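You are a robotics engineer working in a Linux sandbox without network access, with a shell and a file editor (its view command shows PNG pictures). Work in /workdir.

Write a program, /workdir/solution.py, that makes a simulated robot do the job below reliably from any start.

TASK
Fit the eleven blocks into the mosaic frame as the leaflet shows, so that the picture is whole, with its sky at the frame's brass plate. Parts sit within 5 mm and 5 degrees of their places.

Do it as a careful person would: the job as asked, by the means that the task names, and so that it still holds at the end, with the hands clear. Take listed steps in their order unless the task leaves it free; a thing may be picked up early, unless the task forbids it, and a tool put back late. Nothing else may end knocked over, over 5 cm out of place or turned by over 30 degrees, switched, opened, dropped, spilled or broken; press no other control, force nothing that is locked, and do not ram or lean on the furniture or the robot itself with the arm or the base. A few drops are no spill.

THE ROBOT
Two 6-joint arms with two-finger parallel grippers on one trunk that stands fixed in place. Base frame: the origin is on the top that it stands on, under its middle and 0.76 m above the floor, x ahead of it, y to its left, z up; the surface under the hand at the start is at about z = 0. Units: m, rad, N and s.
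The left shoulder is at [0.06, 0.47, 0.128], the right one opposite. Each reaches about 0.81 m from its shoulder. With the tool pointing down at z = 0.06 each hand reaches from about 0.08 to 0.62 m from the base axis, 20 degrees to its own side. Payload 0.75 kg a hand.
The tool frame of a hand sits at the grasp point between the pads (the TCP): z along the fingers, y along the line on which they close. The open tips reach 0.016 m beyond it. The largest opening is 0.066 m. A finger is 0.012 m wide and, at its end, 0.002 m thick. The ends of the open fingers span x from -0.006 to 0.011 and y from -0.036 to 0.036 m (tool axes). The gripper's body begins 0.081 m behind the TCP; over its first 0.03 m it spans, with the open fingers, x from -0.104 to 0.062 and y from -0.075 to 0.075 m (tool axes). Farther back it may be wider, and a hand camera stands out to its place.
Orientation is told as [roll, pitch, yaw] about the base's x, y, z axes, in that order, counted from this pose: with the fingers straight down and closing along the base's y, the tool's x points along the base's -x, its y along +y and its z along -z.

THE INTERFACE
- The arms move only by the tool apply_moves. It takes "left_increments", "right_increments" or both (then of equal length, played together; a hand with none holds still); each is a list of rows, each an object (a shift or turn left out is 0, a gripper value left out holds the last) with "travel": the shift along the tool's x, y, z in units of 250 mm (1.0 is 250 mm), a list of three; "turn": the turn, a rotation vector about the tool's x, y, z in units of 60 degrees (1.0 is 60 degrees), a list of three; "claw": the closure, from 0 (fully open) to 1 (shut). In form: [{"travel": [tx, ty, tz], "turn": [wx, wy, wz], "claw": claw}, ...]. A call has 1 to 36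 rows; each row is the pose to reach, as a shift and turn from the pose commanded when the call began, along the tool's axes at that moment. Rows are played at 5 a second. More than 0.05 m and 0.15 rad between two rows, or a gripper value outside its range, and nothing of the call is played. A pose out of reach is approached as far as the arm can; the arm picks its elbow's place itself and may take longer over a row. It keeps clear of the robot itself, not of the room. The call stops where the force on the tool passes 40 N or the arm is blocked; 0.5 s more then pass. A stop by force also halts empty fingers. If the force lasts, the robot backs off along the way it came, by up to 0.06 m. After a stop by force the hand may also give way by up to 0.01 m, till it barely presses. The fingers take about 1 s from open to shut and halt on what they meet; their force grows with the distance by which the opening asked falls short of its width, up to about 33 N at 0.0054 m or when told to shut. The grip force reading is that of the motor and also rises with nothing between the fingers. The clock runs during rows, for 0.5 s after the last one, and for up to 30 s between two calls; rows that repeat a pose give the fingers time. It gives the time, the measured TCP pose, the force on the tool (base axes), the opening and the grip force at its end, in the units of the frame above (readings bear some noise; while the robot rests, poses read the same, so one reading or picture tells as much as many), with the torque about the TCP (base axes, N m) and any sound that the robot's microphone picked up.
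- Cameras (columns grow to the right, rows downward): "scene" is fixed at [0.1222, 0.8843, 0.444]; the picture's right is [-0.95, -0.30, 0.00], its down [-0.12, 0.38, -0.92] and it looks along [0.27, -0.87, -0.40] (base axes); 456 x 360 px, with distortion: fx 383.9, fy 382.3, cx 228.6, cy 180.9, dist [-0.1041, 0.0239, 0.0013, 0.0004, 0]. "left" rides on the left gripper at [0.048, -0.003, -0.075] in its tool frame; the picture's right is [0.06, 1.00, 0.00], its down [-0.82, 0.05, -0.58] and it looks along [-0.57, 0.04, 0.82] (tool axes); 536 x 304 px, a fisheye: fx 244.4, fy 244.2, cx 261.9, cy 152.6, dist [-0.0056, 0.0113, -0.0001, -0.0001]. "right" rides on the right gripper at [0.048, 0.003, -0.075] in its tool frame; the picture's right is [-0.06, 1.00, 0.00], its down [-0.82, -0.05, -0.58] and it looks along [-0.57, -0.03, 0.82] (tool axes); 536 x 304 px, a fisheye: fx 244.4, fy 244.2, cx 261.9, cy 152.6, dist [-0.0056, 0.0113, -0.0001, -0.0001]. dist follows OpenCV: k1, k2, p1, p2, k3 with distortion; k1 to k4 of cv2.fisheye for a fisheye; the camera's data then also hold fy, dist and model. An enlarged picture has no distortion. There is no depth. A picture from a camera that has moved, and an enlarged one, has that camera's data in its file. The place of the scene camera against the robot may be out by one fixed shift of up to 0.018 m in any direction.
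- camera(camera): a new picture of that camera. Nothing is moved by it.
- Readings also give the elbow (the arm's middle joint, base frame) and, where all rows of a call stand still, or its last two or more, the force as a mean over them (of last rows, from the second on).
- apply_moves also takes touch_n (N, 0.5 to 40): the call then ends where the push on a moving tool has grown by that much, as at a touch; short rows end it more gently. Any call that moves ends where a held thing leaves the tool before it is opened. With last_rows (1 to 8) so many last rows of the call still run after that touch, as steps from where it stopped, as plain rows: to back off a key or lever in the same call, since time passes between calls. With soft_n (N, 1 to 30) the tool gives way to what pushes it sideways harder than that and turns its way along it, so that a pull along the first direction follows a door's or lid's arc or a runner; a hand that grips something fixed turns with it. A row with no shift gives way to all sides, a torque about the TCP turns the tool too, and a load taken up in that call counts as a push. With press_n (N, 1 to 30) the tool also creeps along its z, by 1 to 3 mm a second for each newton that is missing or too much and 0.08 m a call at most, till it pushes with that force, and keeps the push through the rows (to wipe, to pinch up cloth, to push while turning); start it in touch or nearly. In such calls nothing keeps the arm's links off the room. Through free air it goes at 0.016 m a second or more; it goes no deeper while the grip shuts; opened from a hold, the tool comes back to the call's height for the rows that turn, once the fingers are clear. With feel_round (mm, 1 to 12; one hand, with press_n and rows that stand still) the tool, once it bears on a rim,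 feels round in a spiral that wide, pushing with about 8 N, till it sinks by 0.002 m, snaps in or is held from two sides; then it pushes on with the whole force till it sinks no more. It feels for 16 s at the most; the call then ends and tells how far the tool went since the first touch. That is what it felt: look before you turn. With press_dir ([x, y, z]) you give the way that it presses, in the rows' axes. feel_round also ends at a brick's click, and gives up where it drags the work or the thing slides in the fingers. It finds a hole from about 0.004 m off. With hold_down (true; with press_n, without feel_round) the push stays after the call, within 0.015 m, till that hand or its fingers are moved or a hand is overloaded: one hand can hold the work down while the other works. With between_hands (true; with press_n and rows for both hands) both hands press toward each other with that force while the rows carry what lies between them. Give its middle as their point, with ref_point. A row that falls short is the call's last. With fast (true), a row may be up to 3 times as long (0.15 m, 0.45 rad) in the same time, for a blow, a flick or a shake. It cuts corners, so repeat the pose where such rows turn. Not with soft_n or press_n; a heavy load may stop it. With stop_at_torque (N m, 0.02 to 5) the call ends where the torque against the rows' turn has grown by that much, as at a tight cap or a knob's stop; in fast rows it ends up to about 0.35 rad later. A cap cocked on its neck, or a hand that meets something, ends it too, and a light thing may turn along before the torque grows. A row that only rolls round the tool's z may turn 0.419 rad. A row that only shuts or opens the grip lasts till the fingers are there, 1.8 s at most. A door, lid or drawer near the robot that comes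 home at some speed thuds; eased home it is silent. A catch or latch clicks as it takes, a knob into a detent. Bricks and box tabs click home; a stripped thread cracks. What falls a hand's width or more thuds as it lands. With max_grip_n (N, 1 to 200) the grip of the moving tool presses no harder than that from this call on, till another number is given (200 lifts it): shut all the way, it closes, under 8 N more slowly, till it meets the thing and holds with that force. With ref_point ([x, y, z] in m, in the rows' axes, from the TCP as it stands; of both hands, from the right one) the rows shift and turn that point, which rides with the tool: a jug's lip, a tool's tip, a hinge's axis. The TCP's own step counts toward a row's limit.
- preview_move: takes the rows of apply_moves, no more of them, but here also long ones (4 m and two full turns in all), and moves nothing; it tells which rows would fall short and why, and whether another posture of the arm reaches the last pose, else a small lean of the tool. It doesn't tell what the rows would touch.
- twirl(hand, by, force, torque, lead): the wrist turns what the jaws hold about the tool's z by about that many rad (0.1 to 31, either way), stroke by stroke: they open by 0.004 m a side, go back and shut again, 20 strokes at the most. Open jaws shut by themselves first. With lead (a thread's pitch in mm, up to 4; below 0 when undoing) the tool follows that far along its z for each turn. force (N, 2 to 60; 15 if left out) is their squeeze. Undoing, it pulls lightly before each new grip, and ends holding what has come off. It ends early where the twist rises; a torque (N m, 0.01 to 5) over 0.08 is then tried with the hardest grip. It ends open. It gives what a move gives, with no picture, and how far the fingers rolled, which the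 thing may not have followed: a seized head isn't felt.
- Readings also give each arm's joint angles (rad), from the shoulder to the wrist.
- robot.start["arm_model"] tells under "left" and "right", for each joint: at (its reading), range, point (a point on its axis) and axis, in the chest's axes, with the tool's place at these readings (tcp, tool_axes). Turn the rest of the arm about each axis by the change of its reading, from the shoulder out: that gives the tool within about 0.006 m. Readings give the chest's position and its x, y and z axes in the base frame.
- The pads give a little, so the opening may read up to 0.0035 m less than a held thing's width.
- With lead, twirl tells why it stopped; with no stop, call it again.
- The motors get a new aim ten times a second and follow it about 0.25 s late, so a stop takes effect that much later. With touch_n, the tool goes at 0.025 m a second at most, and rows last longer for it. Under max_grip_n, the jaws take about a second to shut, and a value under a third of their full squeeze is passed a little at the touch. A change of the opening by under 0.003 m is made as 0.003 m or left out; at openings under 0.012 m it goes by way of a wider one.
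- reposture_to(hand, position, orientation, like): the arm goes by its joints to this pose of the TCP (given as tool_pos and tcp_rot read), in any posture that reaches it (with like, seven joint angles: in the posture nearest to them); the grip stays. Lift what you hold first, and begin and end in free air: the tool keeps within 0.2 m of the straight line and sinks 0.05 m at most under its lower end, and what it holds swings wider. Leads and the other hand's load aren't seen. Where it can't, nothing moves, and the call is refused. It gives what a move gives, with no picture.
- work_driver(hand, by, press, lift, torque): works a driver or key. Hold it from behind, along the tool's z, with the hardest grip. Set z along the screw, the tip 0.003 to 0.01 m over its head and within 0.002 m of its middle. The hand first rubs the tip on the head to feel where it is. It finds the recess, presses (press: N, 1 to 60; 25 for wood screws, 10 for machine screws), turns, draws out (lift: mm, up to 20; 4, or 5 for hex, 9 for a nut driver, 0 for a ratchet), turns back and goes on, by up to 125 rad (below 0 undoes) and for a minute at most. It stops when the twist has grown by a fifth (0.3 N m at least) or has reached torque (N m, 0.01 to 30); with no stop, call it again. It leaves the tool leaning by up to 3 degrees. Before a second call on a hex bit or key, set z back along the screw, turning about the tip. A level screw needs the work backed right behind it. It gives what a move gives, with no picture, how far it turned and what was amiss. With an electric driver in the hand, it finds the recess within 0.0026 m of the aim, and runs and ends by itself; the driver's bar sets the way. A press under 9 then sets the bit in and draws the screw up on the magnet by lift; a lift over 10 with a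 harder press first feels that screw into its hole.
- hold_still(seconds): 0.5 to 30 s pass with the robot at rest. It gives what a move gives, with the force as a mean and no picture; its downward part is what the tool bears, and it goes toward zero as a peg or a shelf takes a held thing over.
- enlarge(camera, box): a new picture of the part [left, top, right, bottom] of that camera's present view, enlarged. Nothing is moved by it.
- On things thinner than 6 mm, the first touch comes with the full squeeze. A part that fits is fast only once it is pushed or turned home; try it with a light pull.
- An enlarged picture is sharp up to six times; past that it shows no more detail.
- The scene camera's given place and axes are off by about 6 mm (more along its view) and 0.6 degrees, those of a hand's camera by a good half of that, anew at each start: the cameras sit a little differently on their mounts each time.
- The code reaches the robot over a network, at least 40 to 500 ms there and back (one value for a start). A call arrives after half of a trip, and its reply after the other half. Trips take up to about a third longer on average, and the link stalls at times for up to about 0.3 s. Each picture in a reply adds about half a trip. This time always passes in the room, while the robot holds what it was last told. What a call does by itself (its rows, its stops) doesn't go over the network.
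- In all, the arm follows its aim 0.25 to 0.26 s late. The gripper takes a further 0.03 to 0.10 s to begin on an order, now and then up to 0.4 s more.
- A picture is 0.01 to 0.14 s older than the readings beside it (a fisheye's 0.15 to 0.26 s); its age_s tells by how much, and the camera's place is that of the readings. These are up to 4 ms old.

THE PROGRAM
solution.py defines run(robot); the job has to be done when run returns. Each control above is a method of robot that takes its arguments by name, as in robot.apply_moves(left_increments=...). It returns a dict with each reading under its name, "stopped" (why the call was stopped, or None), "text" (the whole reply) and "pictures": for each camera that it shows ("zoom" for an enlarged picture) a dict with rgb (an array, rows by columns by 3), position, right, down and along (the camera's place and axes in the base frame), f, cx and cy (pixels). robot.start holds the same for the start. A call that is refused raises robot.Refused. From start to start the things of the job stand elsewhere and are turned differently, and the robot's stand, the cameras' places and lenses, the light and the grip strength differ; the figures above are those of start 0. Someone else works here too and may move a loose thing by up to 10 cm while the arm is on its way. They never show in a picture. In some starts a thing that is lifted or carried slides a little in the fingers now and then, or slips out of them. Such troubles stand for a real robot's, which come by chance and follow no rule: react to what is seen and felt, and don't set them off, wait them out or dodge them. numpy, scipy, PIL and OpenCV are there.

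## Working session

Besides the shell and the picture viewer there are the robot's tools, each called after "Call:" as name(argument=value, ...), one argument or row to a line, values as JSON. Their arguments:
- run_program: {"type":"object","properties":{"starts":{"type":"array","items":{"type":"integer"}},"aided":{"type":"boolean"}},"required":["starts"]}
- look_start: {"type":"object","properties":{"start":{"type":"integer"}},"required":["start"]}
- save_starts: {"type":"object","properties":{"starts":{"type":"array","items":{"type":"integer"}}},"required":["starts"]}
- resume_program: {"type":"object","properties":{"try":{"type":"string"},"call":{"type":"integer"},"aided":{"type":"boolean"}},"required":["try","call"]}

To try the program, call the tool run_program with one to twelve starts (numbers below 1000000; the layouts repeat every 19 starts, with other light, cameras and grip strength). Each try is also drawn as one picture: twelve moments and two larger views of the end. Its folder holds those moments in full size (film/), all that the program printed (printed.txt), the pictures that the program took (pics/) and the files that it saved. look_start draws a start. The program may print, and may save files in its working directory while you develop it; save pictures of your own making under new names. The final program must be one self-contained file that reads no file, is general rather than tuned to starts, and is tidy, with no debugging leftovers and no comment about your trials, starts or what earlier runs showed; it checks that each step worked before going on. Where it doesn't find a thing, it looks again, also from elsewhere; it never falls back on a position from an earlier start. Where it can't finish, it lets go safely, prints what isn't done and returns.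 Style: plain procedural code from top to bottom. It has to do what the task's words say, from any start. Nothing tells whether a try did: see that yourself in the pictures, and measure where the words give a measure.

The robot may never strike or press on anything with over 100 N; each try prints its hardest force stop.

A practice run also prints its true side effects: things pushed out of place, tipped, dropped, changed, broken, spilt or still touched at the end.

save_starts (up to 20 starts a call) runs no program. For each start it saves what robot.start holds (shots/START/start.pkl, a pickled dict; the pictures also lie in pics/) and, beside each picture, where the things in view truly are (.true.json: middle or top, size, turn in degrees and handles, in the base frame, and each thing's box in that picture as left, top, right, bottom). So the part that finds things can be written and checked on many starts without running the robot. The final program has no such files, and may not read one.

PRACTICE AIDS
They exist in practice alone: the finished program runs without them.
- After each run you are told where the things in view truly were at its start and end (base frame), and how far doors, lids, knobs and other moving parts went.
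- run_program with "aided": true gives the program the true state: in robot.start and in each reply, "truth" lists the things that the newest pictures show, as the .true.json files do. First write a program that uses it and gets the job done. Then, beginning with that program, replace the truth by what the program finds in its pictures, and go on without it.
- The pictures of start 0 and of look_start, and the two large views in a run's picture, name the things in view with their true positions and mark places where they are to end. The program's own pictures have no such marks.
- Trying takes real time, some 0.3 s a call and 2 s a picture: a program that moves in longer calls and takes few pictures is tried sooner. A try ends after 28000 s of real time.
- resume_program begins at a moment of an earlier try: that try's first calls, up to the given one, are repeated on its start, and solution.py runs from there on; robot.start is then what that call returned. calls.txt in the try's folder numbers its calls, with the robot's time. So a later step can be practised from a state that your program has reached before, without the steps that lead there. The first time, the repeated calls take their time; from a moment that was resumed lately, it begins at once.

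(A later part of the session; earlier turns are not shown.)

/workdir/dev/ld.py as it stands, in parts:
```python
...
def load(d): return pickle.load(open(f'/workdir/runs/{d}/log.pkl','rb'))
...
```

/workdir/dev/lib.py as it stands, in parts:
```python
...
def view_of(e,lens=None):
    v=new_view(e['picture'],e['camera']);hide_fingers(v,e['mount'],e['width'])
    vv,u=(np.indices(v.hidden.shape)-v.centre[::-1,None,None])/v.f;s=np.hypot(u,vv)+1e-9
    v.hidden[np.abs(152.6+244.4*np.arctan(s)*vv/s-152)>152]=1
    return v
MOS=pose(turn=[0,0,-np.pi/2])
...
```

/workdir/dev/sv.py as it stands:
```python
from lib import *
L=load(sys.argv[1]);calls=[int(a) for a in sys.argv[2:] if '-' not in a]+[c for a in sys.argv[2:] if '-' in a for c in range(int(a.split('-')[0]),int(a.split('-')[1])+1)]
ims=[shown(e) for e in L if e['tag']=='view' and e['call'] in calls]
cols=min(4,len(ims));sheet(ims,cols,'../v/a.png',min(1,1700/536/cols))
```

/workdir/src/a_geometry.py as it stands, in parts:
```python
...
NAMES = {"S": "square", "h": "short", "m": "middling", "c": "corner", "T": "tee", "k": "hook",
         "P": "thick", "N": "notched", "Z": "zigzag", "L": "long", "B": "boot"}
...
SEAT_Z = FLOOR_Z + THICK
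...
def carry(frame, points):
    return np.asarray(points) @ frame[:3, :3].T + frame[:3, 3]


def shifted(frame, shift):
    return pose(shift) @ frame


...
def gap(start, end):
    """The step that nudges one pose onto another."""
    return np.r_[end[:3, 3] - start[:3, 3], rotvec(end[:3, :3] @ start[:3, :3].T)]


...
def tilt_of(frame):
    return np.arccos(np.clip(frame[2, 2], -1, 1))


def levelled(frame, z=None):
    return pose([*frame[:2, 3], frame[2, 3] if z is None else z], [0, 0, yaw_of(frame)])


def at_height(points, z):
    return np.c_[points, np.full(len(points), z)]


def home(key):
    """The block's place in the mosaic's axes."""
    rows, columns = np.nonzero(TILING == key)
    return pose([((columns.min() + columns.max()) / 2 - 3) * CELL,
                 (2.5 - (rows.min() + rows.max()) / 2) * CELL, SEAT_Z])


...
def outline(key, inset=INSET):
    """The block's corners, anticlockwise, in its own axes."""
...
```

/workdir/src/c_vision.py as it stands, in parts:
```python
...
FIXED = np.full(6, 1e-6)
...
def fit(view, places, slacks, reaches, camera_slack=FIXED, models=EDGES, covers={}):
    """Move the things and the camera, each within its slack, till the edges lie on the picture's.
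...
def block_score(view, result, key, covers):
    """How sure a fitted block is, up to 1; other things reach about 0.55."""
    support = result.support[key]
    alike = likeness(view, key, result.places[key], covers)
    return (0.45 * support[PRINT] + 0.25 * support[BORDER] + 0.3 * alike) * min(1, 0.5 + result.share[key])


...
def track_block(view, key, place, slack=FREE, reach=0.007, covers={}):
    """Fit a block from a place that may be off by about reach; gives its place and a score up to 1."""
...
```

```bash
cd /workdir/dev; cat > t57.py <<'EOF'
from lib import *
SL=np.array([0.005,0.005,0.0002,0.003,0.003,0.1])
rows=[]
for d in sorted(sum([glob.glob('../runs/%s_*'%a) for a in sys.argv[2:]],[])):
    d=os.path.basename(d)
    try:L=load(d)
    except Exception: continue
    cnt=Counter()
    for e in L:
        if e['tag']!='view' or e['held'] or 'frame_fit' not in e or e['frame_fit'].agreement<.5:continue
        v=None
        for k,p in e['found'].items():
            t=e['truth'].get(NAMES[k]+' mosaic block')
            if p is None or not t or k in e['seated']:continue
            off=gap(MOS@home(k),p)
            if np.hypot(*off[:2])>.014 or abs(off[5])>.2: continue
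            cnt[k]+=1
            if cnt[k]>5:continue
            if v is None: v=view_of(e);v.camera=e['frame_fit'].camera
            covers={o:q for o,q in e['blocks'].items() if o!=k}
            r=fit(v,{k:p},{k:FIXED},[2.5],covers=covers);s0=block_score(v,r,k,covers)
            eye=v.camera[:3,3];st=levelled(shifted(p,(p[:3,3]-eye)*((SEAT_Z-eye[2])/(p[2,3]-eye[2])-1)))
            q,s1=track_block(v,k,st,SL,.003,covers)
            top=carry(p,at_height(outline(k),0))[:,2].max()-SEAT_Z
            rows.append((d,e['call'],k,t['centre'][2]*1000-31,t['tilt'],t['foot_top_z'][1]*1000-41,top*1000,np.degrees(tilt_of(p)),s0,s1,np.linalg.norm(eye-p[:3,3])*1000))
    del L
pickle.dump(rows,open(sys.argv[1],'wb'))
EOF
(python3 t57.py r1.pkl 049 047 044 & python3 t57.py r2.pkl 046 038 030 ; wait); cat > t58.py <<'EOF'
import pickle,numpy as np
R=pickle.load(open('r1.pkl','rb'))+pickle.load(open('r2.pkl','rb'))
ok=[r for r in R if r[3]<.9 and r[4]<1.5];bad=[r for r in R if r not in ok]
print(len(ok),len(bad))
f=lambda r:'%s %d %s true z %.0f tilt %.0f top %.0f | est top %.1f tilt %.1f free %.2f seated %.2f diff %.3f dist %.0f'%(*r[:10],r[8]-r[9],r[10])
print('top est pct',np.percentile([r[6] for r in ok],[1,10,50,90,97,99,100]).round(1))
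print('diff pct',np.percentile([r[8]-r[9] for r in ok],[1,10,50,90,97,99,100]).round(3))
for r in sorted(ok,key=lambda r:-r[6])[:32]:print(f(r))
print()
for r in sorted(bad,key=lambda r:r[8]-r[9]):print(f(r))
EOF
python3 t58.py
```

```text
613 38
top est pct [-4.4 -0.7 -0.1  1.3  3.2  4.6 22.1]
diff pct [-0.031 -0.007  0.002  0.051  0.083  0.135  0.206]
030_start122 398 L true z 0 tilt 0 top 0 | est top 22.1 tilt 19.8 free 0.57 seated 0.49 diff 0.078 dist 138
047_start395 517 L true z 0 tilt 0 top 0 | est top 21.7 tilt 10.5 free 0.53 seated 0.51 diff 0.022 dist 139
046_start386 436 L true z 0 tilt 0 top 0 | est top 18.4 tilt 9.1 free 0.58 seated 0.60 diff -0.016 dist 133
047_start397 435 L true z 0 tilt 0 top 0 | est top 11.2 tilt 10.9 free 0.60 seated 0.57 diff 0.026 dist 148
046_start390 390 L true z 0 tilt 0 top 0 | est top 8.7 tilt 0.0 free 0.51 seated 0.55 diff -0.033 dist 139
030_start105 105 h true z 0 tilt 0 top 0 | est top 6.1 tilt 0.0 free 0.70 seated 0.67 diff 0.030 dist 217
049_start451 552 k true z 0 tilt 0 top 0 | est top 4.6 tilt 0.0 free 0.74 seated 0.75 diff -0.011 dist 217
049_start451 532 k true z 0 tilt 0 top 0 | est top 4.4 tilt 0.0 free 0.75 seated 0.75 diff -0.003 dist 216
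046_start388 140 m true z 0 tilt 0 top 0 | est top 4.3 tilt 3.1 free 0.87 seated 0.83 diff 0.037 dist 140
044_start243 87 h true z 0 tilt 0 top 0 | est top 4.1 tilt 1.6 free 0.86 seated 0.80 diff 0.054 dist 133
049_start452 234 m true z 0 tilt 0 top 0 | est top 4.1 tilt 3.6 free 0.69 seated 0.67 diff 0.024 dist 128
030_start113 140 m true z 0 tilt 0 top 0 | est top 4.1 tilt 3.2 free 0.88 seated 0.80 diff 0.083 dist 135
049_start444 601 k true z 0 tilt 0 top 0 | est top 3.8 tilt 0.0 free 0.76 seated 0.74 diff 0.022 dist 211
046_start385 370 P true z 0 tilt 0 top 0 | est top 3.5 tilt 2.4 free 0.73 seated 0.69 diff 0.034 dist 131
049_start445 277 P true z 0 tilt 0 top 0 | est top 3.5 tilt 2.4 free 0.72 seated 0.67 diff 0.050 dist 132
049_start444 585 k true z 0 tilt 0 top 0 | est top 3.4 tilt 0.0 free 0.77 seated 0.75 diff 0.017 dist 211
038_start224 180 m true z 0 tilt 0 top 0 | est top 3.3 tilt 2.5 free 0.88 seated 0.83 diff 0.045 dist 139
049_start455 133 m true z 0 tilt 0 top 0 | est top 3.3 tilt 2.3 free 0.88 seated 0.84 diff 0.045 dist 138
049_start444 577 k true z 0 tilt 0 top 0 | est top 3.2 tilt 0.0 free 0.76 seated 0.75 diff 0.002 dist 211
030_start112 112 h true z 0 tilt 0 top 0 | est top 3.2 tilt 2.6 free 0.80 seated 0.74 diff 0.056 dist 143
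030_start105 288 P true z 0 tilt 0 top 0 | est top 3.0 tilt 2.2 free 0.73 seated 0.69 diff 0.038 dist 135
049_start437 246 T true z 0 tilt 0 top 0 | est top 3.0 tilt 0.0 free 0.80 seated 0.62 diff 0.177 dist 135
047_start406 305 T true z 0 tilt 0 top 0 | est top 3.0 tilt 2.9 free 0.85 seated 0.84 diff 0.004 dist 136
046_start391 222 T true z 0 tilt 0 top 0 | est top 2.9 tilt 0.0 free 0.79 seated 0.61 diff 0.183 dist 138
049_start444 365 P true z 0 tilt 0 top 0 | est top 2.9 tilt 2.0 free 0.81 seated 0.75 diff 0.064 dist 125
049_start444 603 k true z 0 tilt 0 top 0 | est top 2.9 tilt 0.0 free 0.77 seated 0.73 diff 0.038 dist 141
049_start451 332 P true z 0 tilt 0 top 0 | est top 2.8 tilt 2.7 free 0.76 seated 0.69 diff 0.070 dist 118
046_start390 447 B true z 0 tilt 0 top 0 | est top 2.7 tilt 1.1 free 0.81 seated 0.77 diff 0.041 dist 143
030_start105 102 h true z 0 tilt 0 top 0 | est top 2.7 tilt 0.9 free 0.75 seated 0.75 diff -0.007 dist 143
049_start445 205 T true z 0 tilt 0 top 0 | est top 2.7 tilt 0.0 free 0.80 seated 0.63 diff 0.167 dist 138
046_start385 372 P true z 0 tilt 0 top 0 | est top 2.6 tilt 2.4 free 0.75 seated 0.70 diff 0.047 dist 205
030_start105 117 h true z 0 tilt 0 top 0 | est top 2.5 tilt 0.0 free 0.71 seated 0.71 diff 0.000 dist 143

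049_start445 373 Z true z 5 tilt 7 top 10 | est top -1.7 tilt 0.0 free 0.72 seated 0.71 diff 0.010 dist 200
049_start419 152 h true z 5 tilt 11 top 10 | est top 10.2 tilt 12.3 free 0.90 seated 0.81 diff 0.086 dist 151
049_start445 371 Z true z 5 tilt 7 top 10 | est top 7.1 tilt 5.3 free 0.78 seated 0.68 diff 0.094 dist 144
049_start419 160 h true z 5 tilt 11 top 10 | est top 10.2 tilt 12.2 free 0.90 seated 0.80 diff 0.098 dist 146
049_start445 360 Z true z 5 tilt 7 top 10 | est top 9.5 tilt 6.7 free 0.76 seated 0.65 diff 0.116 dist 192
038_start222 561 B true z 5 tilt 7 top 10 | est top 10.1 tilt 7.2 free 0.88 seated 0.76 diff 0.118 dist 144
049_start445 357 Z true z 5 tilt 7 top 10 | est top 11.1 tilt 8.2 free 0.65 seated 0.53 diff 0.118 dist 145
038_start222 559 B true z 5 tilt 7 top 10 | est top 8.8 tilt 6.8 free 0.84 seated 0.72 diff 0.128 dist 192
049_start445 362 Z true z 5 tilt 7 top 10 | est top 8.7 tilt 6.0 free 0.81 seated 0.67 diff 0.132 dist 147
030_start114 569 B true z 5 tilt 11 top 10 | est top 10.9 tilt 12.1 free 0.86 seated 0.70 diff 0.156 dist 141
047_start398 135 m true z 5 tilt 7 top 10 | est top 9.5 tilt 6.8 free 0.86 seated 0.69 diff 0.172 dist 158
038_start222 556 B true z 5 tilt 7 top 10 | est top 8.9 tilt 6.5 free 0.88 seated 0.70 diff 0.179 dist 141
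047_start397 101 h true z 6 tilt 12 top 11 | est top 11.3 tilt 13.0 free 0.91 seated 0.73 diff 0.179 dist 142
047_start397 111 h true z 6 tilt 12 top 11 | est top 11.5 tilt 13.0 free 0.89 seated 0.71 diff 0.183 dist 134
047_start398 144 m true z 5 tilt 7 top 10 | est top 10.4 tilt 7.2 free 0.86 seated 0.67 diff 0.188 dist 151
030_start114 560 B true z 5 tilt 11 top 10 | est top 10.6 tilt 11.9 free 0.87 seated 0.67 diff 0.193 dist 148
030_start106 137 m true z 5 tilt 7 top 10 | est top 10.9 tilt 7.7 free 0.89 seated 0.68 diff 0.210 dist 158
030_start106 128 m true z 5 tilt 7 top 10 | est top 12.8 tilt 8.6 free 0.90 seated 0.68 diff 0.213 dist 162
030_start114 555 B true z 5 tilt 11 top 10 | est top 10.1 tilt 11.1 free 0.89 seated 0.66 diff 0.234 dist 139
047_start398 130 m true z 5 tilt 7 top 10 | est top 7.4 tilt 0.0 free 0.78 seated 0.55 diff 0.238 dist 131
030_start114 558 B true z 5 tilt 11 top 10 | est top 10.1 tilt 11.8 free 0.83 seated 0.59 diff 0.244 dist 192
030_start114 571 B true z 5 tilt 11 top 10 | est top 9.8 tilt 11.9 free 0.85 seated 0.60 diff 0.248 dist 194
047_start395 165 m true z 5 tilt 7 top 10 | est top 10.1 tilt 7.4 free 0.93 seated 0.67 diff 0.258 dist 148
047_start395 156 m true z 5 tilt 8 top 11 | est top 10.4 tilt 7.8 free 0.93 seated 0.67 diff 0.258 dist 154
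047_start398 147 m true z 5 tilt 7 top 10 | est top 11.1 tilt 7.4 free 0.83 seated 0.57 diff 0.265 dist 215
047_start395 168 m true z 5 tilt 7 top 10 | est top 10.5 tilt 7.2 free 0.88 seated 0.60 diff 0.283 dist 212
030_start106 123 m true z 5 tilt 7 top 10 | est top 10.4 tilt 6.1 free 0.85 seated 0.56 diff 0.292 dist 139
047_start398 132 m true z 5 tilt 7 top 10 | est top 11.6 tilt 7.7 free 0.85 seated 0.55 diff 0.293 dist 216
030_start106 140 m true z 5 tilt 7 top 10 | est top 11.9 tilt 6.7 free 0.85 seated 0.54 diff 0.302 dist 221
030_start106 125 m true z 5 tilt 7 top 10 | est top 11.7 tilt 7.0 free 0.86 seated 0.56 diff 0.304 dist 224
049_start419 145 h true z 5 tilt 11 top 10 | est top 8.1 tilt 8.0 free 0.65 seated 0.34 diff 0.304 dist 148
047_start395 153 m true z 5 tilt 8 top 11 | est top 11.7 tilt 8.0 free 0.88 seated 0.57 diff 0.315 dist 212
047_start395 151 m true z 5 tilt 8 top 11 | est top 10.9 tilt 6.7 free 0.90 seated 0.56 diff 0.339 dist 133
047_start397 95 h true z 6 tilt 12 top 11 | est top 10.6 tilt 12.2 free 0.72 seated 0.38 diff 0.345 dist 134
047_start397 98 h true z 6 tilt 12 top 11 | est top 13.2 tilt 11.9 free 0.87 seated 0.52 diff 0.354 dist 209
047_start397 114 h true z 6 tilt 12 top 11 | est top 12.9 tilt 11.9 free 0.89 seated 0.52 diff 0.372 dist 210
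049_start419 163 h true z 5 tilt 11 top 10 | est top 12.1 tilt 10.9 free 0.88 seated 0.50 diff 0.380 dist 216
049_start419 149 h true z 5 tilt 11 top 10 | est top 12.4 tilt 10.8 free 0.87 seated 0.49 diff 0.383 dist 216
```

```bash
cd /workdir; awk '$1>=345 && $1<=420' runs/049_start445/say.txt | grep -v inch | grep -vE "   (load|NOW|entry)" | cut -c1-170; grep -E "inspect|SEAT" runs/049_start445/say.txt | tail -22 | cut -c1-120; cd dev; python3 sv.py 049_start445 360 371 373
```

```text
345 521s    frame 0.68 0.68 0.96 0.15 [0.5 0.5 0.2 2.1 2.6 1.7] moved [0.0 0.0 -0.4 1.9 -0.9 -1.3]
348 524s    frame 0.66 0.66 0.97 0.14 [0.5 0.5 0.2 2.0 2.6 1.9] moved [-0.2 -0.0 0.2 0.3 -0.2 -0.6]
348 524s   rise [9.5]
349 524s    frame 0.64 0.64 0.97 0.14 [0.5 0.5 0.2 2.1 2.6 1.9] moved [-0.1 0.1 -0.2 0.6 -1.5 -0.5]
357 534s    frame 0.68 0.67 0.98 0.3 [0.6 0.5 0.2 2.0 2.6 1.3] moved [0.3 -0.1 0.2 -1.4 -0.2 2.3]
357 534s   sight Z 0.65 moved [-0.4 0.6 3.1 -105.2 100.6 37.7] off [-2.2 -4.3 -0.9] yaw 0.1 tilt 8.2/7
357 534s SEAT Z [2.4 -2.1 4.0 -112.8 -87.9 19.6] [11.1]
360 544s    frame 0.64 0.64 0.64 0.84 0.45 [0.3 0.8 0.3 2.8 1.6 1.5] moved [-1.9 0.5 -0.1 -6.5 2.0 2.3]
360 544s   inspect Z 0.76 off [-2.4 -3.0 -0.3] yaw 0.4 tilt 6.7/7
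360 544s SEAT Z [2.1 -2.2 4.6 -117.0 11.4 23.8] [9.5]
360 544s stroke Z right cost 0.0 spot [14.0 -14.0 0.0] shift [6.2 2.1 -2.3] axis [ 0.  0. -1.] x [-1.  0.  0.]
362 547s    frame 0.67 0.67 0.9 0.33 [0.3 0.5 0.3 2.3 1.7 1.3] moved [-0.0 -0.5 -0.3 1.8 -2.9 -2.1]
362 547s   sight Z 0.8 moved [0.2 -0.1 -0.3 -7.1 -11.6 -4.1] off [-2.0 -3.2 -0.6] yaw 0.1 tilt 6.0/7
366 555s   pressed [1.2 2.1 1.1 12.9 -5.7 -2.7] [0.8, 0.9, 17.7]
367 557s   dragged [6.2 2.1 -2.3] [6.2 6.9 0.6 26.9 -14.4 7.7] [-5.7, -9.0, 19.9]
371 561s    frame 0.70 0.70 0.91 0.32 [0.2 0.5 0.2 2.1 1.4 0.9] moved [0.1 -0.7 -0.2 2.0 -1.2 1.5]
371 561s   sight Z 0.78 moved [1.5 1.1 -1.1 -5.6 -12.4 -4.8] off [-2.4 -4.1 -1.8] yaw -0.2 tilt 5.3/7
371 561s SEAT Z [1.1 -0.5 3.2 -93.1 -1.1 14.3] [7.1]
373 564s    frame 0.63 0.63 0.63 0.79 0.47 [0.3 0.7 0.3 2.8 1.7 1.5] moved [0.0 0.7 0.1 -3.3 4.0 1.4]
373 564s   inspect Z 0.73 off [0.6 -4.5 -6.7] yaw 0.9 tilt 0.0/7
373 564s SEAT Z [1.5 1.6 -1.7 -0.6 0.5 33.3] [-1.7]
373 564s plan L left cost 1.21 at [-0.0 0.0 -8.5] width 0.027 yaw 0 pitch 0 closing [0. 1. 0.] open [42.0] draw 0 room [33.2 5.8] stage None
376 575s   sight L 0.67 moved [-1.2 -3.8 11.6 -116.4 10.8 -25.3] off [1.0 -2.6 0.0] yaw -0.5 tilt 6.8/7
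378 578s   sight L 0.73 moved [0.4 -0.2 -0.0 -1.2 5.6 -2.1] off [1.4 -2.8 0.0] yaw -0.6 tilt 6.9/7
382 583s   at grip [1.3 -0.4 1.3 11.0 12.0 -3.7]
388 594s    frame 0.76 0.97 0.16 [0.5 0.6 0.5 2.5 3.6 1.7] moved [0.3 -0.6 -0.7 -7.3 -3.6 -1.5]
391 597s    frame 0.74 0.97 0.15 [0.5 0.6 0.4 2.4 3.5 1.8] moved [-0.1 0.1 0.4 0.2 -1.1 0.2]
396 602s    frame 0.65 0.64 0.97 0.16 [0.5 0.7 0.4 2.4 3.6 1.6] moved [0.1 -0.3 -0.0 1.7 0.7 -0.3]
396 602s   rise [8.5]
401 607s    frame 0.75 0.96 0.13 [0.4 0.7 0.4 2.2 3.2 2.5] moved [-0.3 -0.0 -0.1 -1.1 -0.9 1.5]
409 616s    frame 0.75 0.98 0.27 [0.4 0.5 0.4 2.1 2.4 1.6] moved [-0.2 0.5 -0.5 -1.5 -2.3 -0.9]
409 616s   sight L 0.73 moved [-0.6 -0.5 -5.1 9.0 2.2 2.6] off [-2.5 -4.6 -4.2] yaw 0.0 tilt 0.0/0
409 616s SEAT L [3.6 1.5 -4.2 -0.1 0.3 0.5] [-4.2]
409 616s SEAT L [3.6 1.5 -4.2 -0.1 0.3 0.5] [-4.2]
409 616s plan B left cost 3.82 at [14.0 -0.0 -8.5] width 0.027 yaw 90 pitch 0 closing [-1.  0.  0.] open [42.0] draw 0 room [24.8 7.5] stage [0.0 180.0 29.0 0.0 0.0 2094.
411 622s   sight B 0.84 moved [1.0 0.7 0.7 0.6 -0.5 -4.3] off [0.5 -4.0 -0.7] yaw -0.6 tilt 0.0/0
413 625s   sight B 0.9 moved [-0.3 0.1 -0.2 0.4 -0.4 -1.6] off [0.2 -3.9 -0.8] yaw -0.7 tilt 0.0/0
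417 630s   at grip [-0.2 -0.4 0.7 12.9 14.8 3.6]
481 722s   inspect k 0.73 off [-3.5 -3.1 2.4] yaw -1.0 tilt 0.0/0
481 722s   inspect B 0.8 off [-3.5 -3.6 0.6] yaw 0.4 tilt 0.1/0
481 722s   inspect c 0.73 off [-4.4 -3.9 2.4] yaw -0.5 tilt 0.0/0
481 722s   inspect P 0.78 off [-3.4 -4.6 0.6] yaw -0.3 tilt 0.0/0
481 722s   inspect Z 0.78 off [-3.2 -3.4 0.1] yaw 0.1 tilt 0.0/0
481 722s   inspect m 0.79 off [-2.5 -4.6 0.7] yaw -1.0 tilt 0.0/0
481 722s SEAT k [0.1 -0.5 2.4 -0.1 -0.8 -17.2] [2.4]
481 722s SEAT B [-1.4 0.5 0.6 -1.1 -0.5 -11.3] [0.7]
481 722s SEAT c [-0.1 -1.4 2.4 -0.4 0.7 -8.6] [2.4]
481 722s SEAT P [-1.4 0.6 0.6 -0.4 -0.4 -5.7] [0.6]
481 722s SEAT Z [-1.6 0.9 0.1 -0.4 0.4 1.2] [0.2]
481 722s SEAT m [-1.4 0.5 0.7 0.3 -0.2 -17.2] [0.7]
484 731s   inspect h 0.85 off [-2.0 -3.1 -3.3] yaw -0.7 tilt 0.0/0
484 731s   inspect L 0.76 off [-7.9 -4.3 -0.7] yaw 0.5 tilt 8.5/0
484 731s   inspect N 0.79 off [-5.4 -3.5 -1.1] yaw 0.4 tilt 0.0/0
484 731s   inspect T 0.83 off [-5.7 -3.5 -0.5] yaw 0.5 tilt 0.1/0
484 731s   inspect S 0.77 off [-3.9 -3.0 -1.4] yaw 0.4 tilt 0.1/0
484 731s SEAT h [-1.9 1.0 -3.3 0.7 -0.2 -11.8] [-3.2]
484 731s SEAT L [-0.7 -1.4 -0.8 -147.5 2.5 8.7] [1.3]
484 731s SEAT N [-1.5 -1.4 -1.1 -0.5 0.6 7.3] [-1.1]
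484 731s SEAT T [-1.5 -1.7 -0.5 -0.9 0.0 8.3] [-0.5]
484 731s SEAT S [-2.0 -1.0 -1.4 0.9 0.4 6.3] [-1.4]
```

View /workdir/v/a.png

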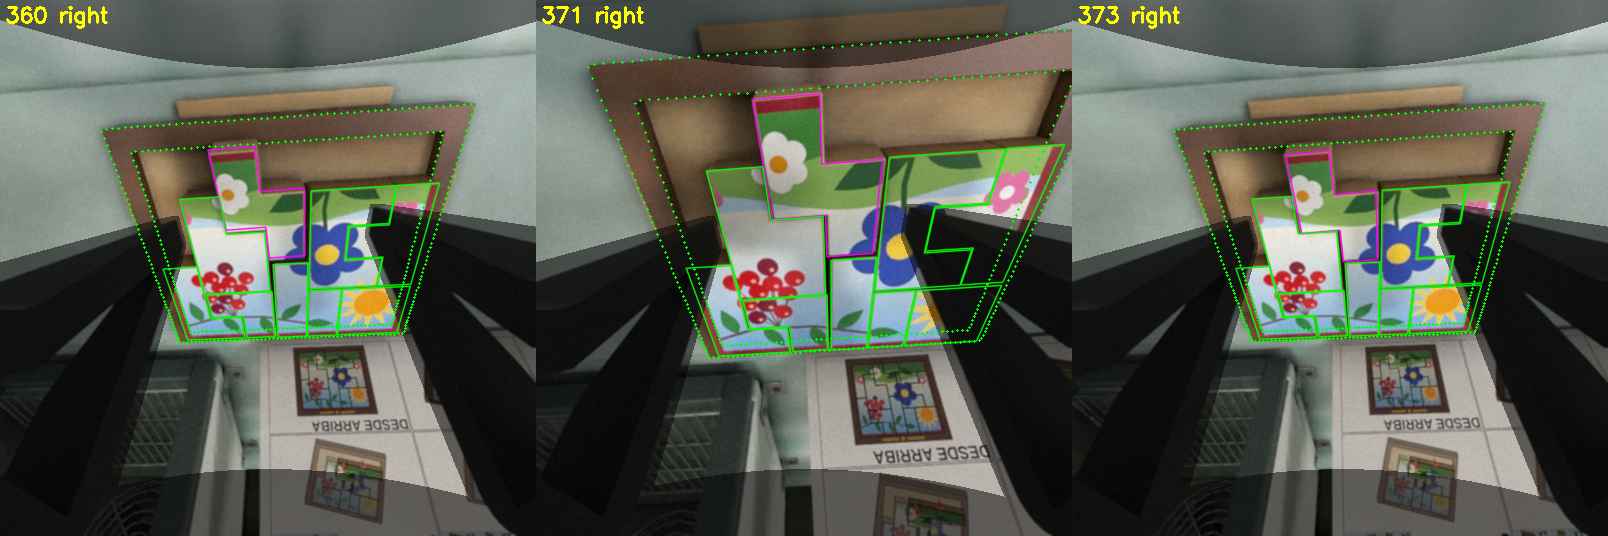

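```bash
cd /workdir; ls; wc -l src/*
```

```text
bak
build.sh
dev
pics
runs
shots
solution.py
src
start0
v
    25 src/0_debug.py
   162 src/a_geometry.py
   197 src/b_models.py
   368 src/c_vision.py
   411 src/d_arm.py
   309 src/e_look.py
   317 src/f_plan.py
   417 src/g_task.py
  2206 total
```

```bash
cd /workdir; cat src/e_look.py
```

```text
# ---------------------------------------------------------------- looking

CLEAR, SURE, LIKELY, POSSIBLE, FAINT = 0.85, 0.7, 0.6, 0.5, 0.4
SEATED_SLACK = np.array([0.001, 0.001, 0.0002, 0.003, 0.003, 0.02])
LEVEL_SLACK = np.array([0.005, 0.005, 0.005, 0.004, 0.004, 0.1])
TILTED_SLACK = np.array([0.005, 0.005, 0.0007, 0.004, 0.004, 0.02])
HELD_SLACK = np.array([0.003, 0.003, 0.003, 0.02, 0.02, 0.03])
ROUGH_ROOM = pose([0.33, -0.04, 0])  # where the room's origin, under the frame's middle, is sought first


def take_view(job, arm):
    """An enlarged picture from the hand, without the fingers and what lies outside the camera's own picture."""
    lens = job.robot.start["pictures"][arm.name]
    rows = len(lens["rgb"])
    box = [int(lens["cx"] - 165), 0, int(lens["cx"] + 165), rows]
    picture = job.robot.enlarge(camera=arm.name, box=box)["pictures"]["zoom"]
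    arm.joints = inverse(arm, read_camera(picture) @ inv(arm.told_mount))
    view = new_view(picture, tool_of(job, arm) @ arm.mount)
    hide_fingers(view, arm.mount, arm.width)
    v, u = (np.indices(view.hidden.shape) - view.centre[::-1, None, None]) / view.f
    slant = np.hypot(u, v) + 1e-9
    view.hidden[np.abs(lens["cy"] + lens["f"] * np.arctan(slant) * v / slant - rows / 2) > rows / 2] = 1
    job.calls += 1; view.entry = dict(tag="view", call=job.calls, hand=arm.name, picture=picture, camera=view.camera, mount=arm.mount, width=arm.width, joints=arm.joints, offsets=arm.offsets, room=job.room, held=arm.held, hold=arm.hold, blocks=dict(job.blocks), seated=list(job.seated), truth=job.truth(), found={}); job.log.append(view.entry)  #D
    return view


def viewpoint(target, angles, back):
    return pose(target, Rotation.from_euler("xyz", angles).as_matrix() @ DOWN) @ pose([0, 0, -back])


def covers_of(job, key):
    return {other: job.blocks[other] for other in job.blocks if other != key}


def sight_frame(job, arm, view, reaches=(0.004, 0.012)):
    """Find the camera's place from the frame and the blocks in it, and theirs in turn; tells whether it could."""
    covers = {key: job.blocks[key] for key in job.blocks if key not in job.seated}
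    if arm.held:
        covers[arm.held] = tool_of(job, arm) @ arm.hold
    places = dict({key: levelled(job.blocks[key], SEAT_Z) for key in job.seated}, frame=job.mosaic)
    slacks = dict({key: SEATED_SLACK for key in job.seated}, frame=FIXED)
    results = []
    for reach in reaches:
        pixels = reach * view.f / (1.2 * (view.camera[2, 3] - SEAT_Z))
        results.append(fit(view, places, slacks, np.r_[np.geomspace(max(pixels, 6), 3, 6), 2.5],
                           reach * np.array([0.7, 0.7, 0.7, 3, 3, 3]), covers=covers))
        if results[-1].agreement > SURE:
            break
    result = max(results, key=lambda each: each.agreement)
    say(job, "   frame", *["%.2f" % r.agreement for r in results], round(result.support["frame"][BORDER], 2), round(result.share["frame"], 2), mm(np.diag(result.doubt) ** 0.5), "moved", mm(gap(tool_of(job, arm), result.camera @ inv(arm.mount)))); view.entry["frame_fit"] = result  #D
    if result.agreement < POSSIBLE:
        return False
    view.camera = result.camera
    learn(job, arm, result.camera @ inv(arm.mount), result.doubt)
    for key in list(job.seated):
        if result.share[key] > 0.25 and result.support[key][PRINT] > POSSIBLE:
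            job.blocks[key] = result.places[key]
        elif result.share[key] > 0.6 and max(result.support[key]) < 0.2:
            say(job, "SETBACK", "(%s is gone)" % key)  #D
            forget(job, key)
    return True


def park(job, arm):
    if np.abs(arm.joints - parked(arm)).max() > 0.1:
        go(job, arm, tool_of(job, arm, parked(arm)), None if arm.held else WIDEST)


def make_way(job, arm):
    park(job, job.arms[1 - job.arms.index(arm)])


def look_at(job, arm, target, back):
    """A view of a spot from as nearly above as the arm can get, or None."""
    make_way(job, arm)
    scene, load = scenery(job, job.blocks), finger_points(WIDEST)
    leans = sorted(np.mgrid[-2:3, -2:3].reshape(2, -1).T * 0.22, key=np.linalg.norm)
    for roll, pitch in leans:
        goal = viewpoint(target, [roll, pitch, 0], back)
        joints = posture(job, arm, goal)
        if (joints is not None and (margins(joints) > [0.015, 0.1, 0.18, 0.3, 0.1, 0.1]).all()
                and min(room_for(job, arm, scene, joints, load)) > 0.015):
            go(job, arm, goal, WIDEST)
            return take_view(job, arm)
    return None


def survey(job, arm):
    """Views of the middle of the table from one spot after another, each with the point that it is aimed at."""
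    for x, y in ((-0.07, 0), (-0.12, 0), (-0.07, 0.06), (-0.07, -0.06),
                 (0, 0), (-0.07, 0.13), (-0.07, -0.13), (-0.17, 0)):
        view = look_at(job, arm, [x, y, FLOOR_Z], 0.2)
        if view:
            yield view, np.array([x + 0.07, y, RIM_Z])


def seek_mount(job, arm):
    """Find the camera's place on the hand, with one thing after another behind the fingers till they show clearly."""
    best = (None, LIKELY)
    for view, _ in survey(job, arm):
        best = max(best, find_mount(view, arm.told_mount, arm.width), key=score_of)
        if best[1] > CLEAR:
            break
    if best[0] is None:
        raise Setback("the %s camera did not find its fingers" % arm.name)
    say(job, "mount", arm.name, round(best[1], 2), mm(gap(arm.told_mount, best[0])))  #D
    arm.mount = best[0]


def seek_frame(job, arm):
    for view, middle in survey(job, arm):
        frame = find_frame(view, middle, 0.25)
        if frame is not None:
            return frame
    raise Setback("the %s camera did not find the frame" % arm.name)


def calibrate(job):
    """Find the frame with each hand, and from closer views of it the errors of the arm's joints."""
    job.room = ROUGH_ROOM
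    job.doubt = np.diag([0.1, 0.1, 0.001, 0.001, 0.001, 0.02] + ([0.04] * 5 + [0.06]) * 2) ** 2
    for arm in job.arms:
        arm.offsets, arm.fix = np.zeros(6), np.zeros(6)
    for arm in job.arms:
        seek_mount(job, arm)
        frame, seen = seek_frame(job, arm), []
        job.mosaic = pose(turn=[0, 0, np.round(yaw_of(frame) / (np.pi / 2)) * np.pi / 2])
        learn(job, arm, job.mosaic @ inv(frame) @ tool_of(job, arm), np.diag([0.002] * 3 + [0.007] * 3) ** 2)
        for x, y, roll, yaw in ((-0.06, 0.05, 0, -1.5), (-0.05, 0, -0.45, 0.9), (0.02, 0.17, 0.2, -1.7)):
            goal = viewpoint([x, y * arm.side, FLOOR_Z], [roll * arm.side, 0, yaw * arm.side], 0.11)
            if route(job, arm, scenery(job, job.blocks), tool_of(job, arm), goal, finger_points(WIDEST)):
                go(job, arm, goal)
                seen.append(sight_frame(job, arm, take_view(job, arm), (0.012, 0.025)))
        say(job, "calibrated", arm.name, seen, mm(arm.offsets), mm(gap(np.eye(4), job.room)))  #D
        if sum(seen) <= len(seen) / 2:
            raise Setback("the %s camera's views of the frame do not agree" % arm.name)
    return True


def trace_frame(job):
    """Look for the frame anew and, if it has been moved, note its new place and that of the blocks in it."""
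    frame = levelled(seek_frame(job, next(arm for arm in job.arms if not arm.held)), 0)
    if np.linalg.norm(gap(job.mosaic, frame) * [1, 1, 0, 0, 0, 0.1]) > 0.008:
        say(job, "SETBACK", "(frame moved)", mm(gap(job.mosaic, frame)))  #D
        for key in job.seated:
            job.blocks[key] = frame @ inv(job.mosaic) @ job.blocks[key]
        job.mosaic = frame


def prefer_level(view, key, found, starts, covers):
    """Glare can feign a tilt: gives a level place and its score instead of those found, if it is nearly as good."""
    level = max((track_block(view, key, levelled(start), LEVEL_SLACK, 0.003, covers) for start in starts),
                key=score_of)
    return level if level[1] > found[1] - 0.035 else found


def is_free(job, key, place):
    """Whether nothing else is known to be at this place of the block."""
    scene = scenery(job, covers_of(job, key))
    return distance(carry(place, at_height(CELLS[key], -0.003)), np.vstack([scene.low, scene.tall])) > 0


def look_round(job, arm, key, hints, fallen):
    """Look from all sides at a block that is not level; gives the best place that the hints lead to, and its score."""
    spot, covers = np.r_[carry(hints[0], [0, 0, -THICK / 2])[:2], 0.03], covers_of(job, key)
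    views = [look_at(job, arm, spot + [x, y, 0], 0.15)
             for x, y in ((-0.01, 0), (-0.04, 0.12), (-0.14, 0), (-0.04, -0.12))]
    views = [view for view in views if view]
    if fallen and views:
        hints = hints[:4] + [place for place, _ in find_tumbled(views[0], key, spot, covers)[:8]]
    found = [triangulate(views, key, place, covers) for place in hints]
    say(job, "round", key, len(views), *["%.2f %s;" % (s, job.off(key, p)) for p, s in sorted(found, key=score_of, reverse=True)[:3]])  #D
    return max(found, key=score_of)


def spot_block(job, arm, view, key, middle, fallen):
    """The block's likeliest place round middle, and its score; one that has fallen may lie high or any way up."""
    place, score = find_block(view, key, middle, 0.22)
    if fallen and score < SURE:
        place, score = max((place, score), find_block(view, key, middle + [0, 0, 0.027], 0.22), key=score_of)
    place = prefer_level(view, key, (place, score), [place], {})[0]
    hints = [place] if score > POSSIBLE and tilt_of(place) > TILTED else []
    if fallen and score < SURE:
        tumbled = find_tumbled(view, key, middle - [0.02, 0, 0], covers_of(job, key))
        hints += [hint for hint, mark in tumbled if mark > LIKELY]
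    hints = [hint for hint in hints if is_free(job, key, hint)]
    closer = look_round(job, arm, key, hints, fallen) if hints else (place, 0)
    return closer if closer[1] > (POSSIBLE if tilt_of(place) > TILTED else score) else (place, score)


def search(job, keys, near=None):
    """Look over the table, from the given place outward, till these blocks are found; tells whether they are.

    A doubtful find gets a closer look, and stands only if no view gives a better one and no other block lies there.
    """
    spots = [(x, y, 0.21) for y in (-0.3, 0.3) for x in (-0.07, 0.05)] + [(-0.19, -0.3, 0.21), (0.14, -0.27, 0.28)]
    spots += [(x, y, 0.21) for y in (0.3, -0.1, 0.1, -0.42, 0.42) for x in (-0.2, -0.11, -0.01, 0.08)]
    if near is not None:
        spots = [(near[0] + x, near[1], 0.2) for x in (-0.02, -0.11, 0.06)] + sorted(
            spots, key=lambda spot: np.hypot(spot[0] - near[0], spot[1] - near[1]))
    finds = {key: [] for key in keys}

    def best_find(key):
        return max([find for find in finds[key] if is_free(job, key, find[0])] + [(None, POSSIBLE)], key=score_of)

    for count, (x, y, back) in enumerate(spots):
        wanted = [key for key in keys if key not in job.blocks
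                  and best_find(key)[1] < (SURE if count < 5 and near is None else LIKELY)]
        if not wanted:
            break
        arm = job.arms[int(carry(job.room, [x, y, 0])[1] < 0)]
        view = look_at(job, arm, [x, y, 0.03], back)
        for key in wanted if view else ():
            place, score = spot_block(job, arm, view, key, np.array([x + 0.04, y, 0.028]), near is not None)
            if score > POSSIBLE: say(job, "found" if score > SURE else "doubtful", key, round(score, 2), "off", job.off(key, place)); view.entry["found"][key] = place  #D
            if score > SURE:
                job.blocks[key] = place
            elif score > best_find(key)[1] and is_free(job, key, place):
                finds[key].append((place, score))
                if score < LIKELY:
                    spots.insert(max(count + 1, 4), (place[0, 3] - 0.02, place[1, 3], 0.15))
    for key in sorted(keys, key=lambda key: -best_find(key)[1]):
        if key not in job.blocks and best_find(key)[0] is not None:
            job.blocks[key] = best_find(key)[0]
    return all(key in job.blocks for key in keys)


def locate(job, view, key, reach):
    """A block's place near the one noted, and its score; a view without its print tells little of height and tilt."""
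    before, covers = job.blocks[key], covers_of(job, key)
    found = track_block(view, key, before, reach=reach, covers=covers)
    if tilt_of(before) > TILTED and not shows_print(view, before):
        starts = at_height(np.mgrid[-1:2, -1:2].reshape(2, -1).T * reach / 2, 0)
        kept = max((track_block(view, key, shifted(before, start), TILTED_SLACK, 0.003, covers) for start in starts),
                   key=score_of)
        if kept[1] > max(found[1] - 0.15, POSSIBLE) or tilt_of(before) > ASKEW:
            return kept
    if found[1] < SURE:
        found = max(found, find_block(view, key, before[:3, 3], 0.12), key=score_of)
    return prefer_level(view, key, found, [found[0], before], covers)


def sight_block(job, arm, key, reach):
    """Look at a block near the hand and note where it and those beside it are now; tells how far it seems moved."""
    view, before = take_view(job, arm), job.blocks[key]
    if np.abs(carry(inv(job.mosaic), before[:3, 3])[:2]).max() < 0.11:
        sight_frame(job, arm, view)
    place, score = locate(job, view, key, reach)
    say(job, "  sight", key, round(score, 2), "moved", mm(gap(before, place)), "off", job.off(key, place)); view.entry["found"][key] = place  #D
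    if score < (POSSIBLE if tilt_of(before) < ASKEW else FAINT):
        forget(job, key)
        raise Setback("the %s block is not where it was" % NAMES[key])
    job.blocks[key] = place
    for other, was in covers_of(job, key).items():
        if other not in job.seated and np.linalg.norm(gap(was, place)[:3]) < 0.13:
            now, score = track_block(view, other, was, reach=max(reach, 0.006), covers=covers_of(job, other))
            if score > SURE:
                job.blocks[other] = now
                view.entry["found"][other] = now  #D
    return np.abs(gap(before, place)[:3]).max()


def look_closer(job, key):
    """Note the block's place from nearby, which is truer than from afar."""
    middle = carry(job.blocks[key], [0, 0, -THICK / 2])
    arm = job.arms[int(carry(job.room, middle)[1] < 0)]
    if any(look_at(job, arm, middle + [x, 0, 0], back) for x, back in ((-0.02, 0.07), (-0.04, 0.08), (-0.05, 0.11))):
        sight_block(job, arm, key, 0.012)


def forget(job, key):
    job.lost[key] = job.blocks.pop(key)[:3, 3]
    job.seated = [other for other in job.seated if other != key]


def inspect(job, keys):
    """Look at these blocks in the frame from above, with the hand that is nearer."""
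    x, y, _ = np.mean([job.blocks[key][:3, 3] for key in keys], 0)
    arm = job.arms[int(carry(job.room, [x, y, 0])[1] < 0)]
    view = look_at(job, arm, [x / 2 - 0.05, y / 2, SEAT_Z], 0.11)
    job.seated = [key for key in job.seated if key not in keys]
    if view is None or not sight_frame(job, arm, view, (0.004, 0.012, 0.025)):
        trace_frame(job)
        raise Setback("the frame is not where it was")
    for key in keys:
        job.blocks[key], score = locate(job, view, key, 0.005)
        say(job, "  inspect", key, round(score, 2), "off", job.off(key, job.blocks[key])); view.entry["found"][key] = job.blocks[key]  #D
        if score < POSSIBLE:
            forget(job, key)


def sight_load(job, arm):
    """Check that the block is still held and note how it sits between the fingers; gives the view if that shows it."""
    key = arm.held
    if arm.width < EMPTY:
        raise Setback("the %s block has left the hand" % NAMES[key])
    if not is_upright(inv(arm.hold)):
        return None
    view, tool = take_view(job, arm), tool_of(job, arm)
    place, score = track_block(view, key, tool @ arm.hold, HELD_SLACK, 0.003)
    if score < SURE:
        place, score = max([(place, score)] + [
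            track_block(view, key, tool @ pose(TIP, [0, pitch, 0]) @ pose([0, 0, 0.003] - TIP) @ arm.hold, reach=0.008)
            for pitch in (0, -0.2, 0.2, -0.45, 0.45)], key=score_of)
    say(job, "   load", key, round(score, 2), "width", arm.width, "slid", mm(gap(arm.hold, inv(tool) @ place)), "off", job.off(key, place)); view.entry["found"][key] = place  #D
    if score < POSSIBLE:
        return None
    arm.hold = inv(tool) @ place
    return view
```

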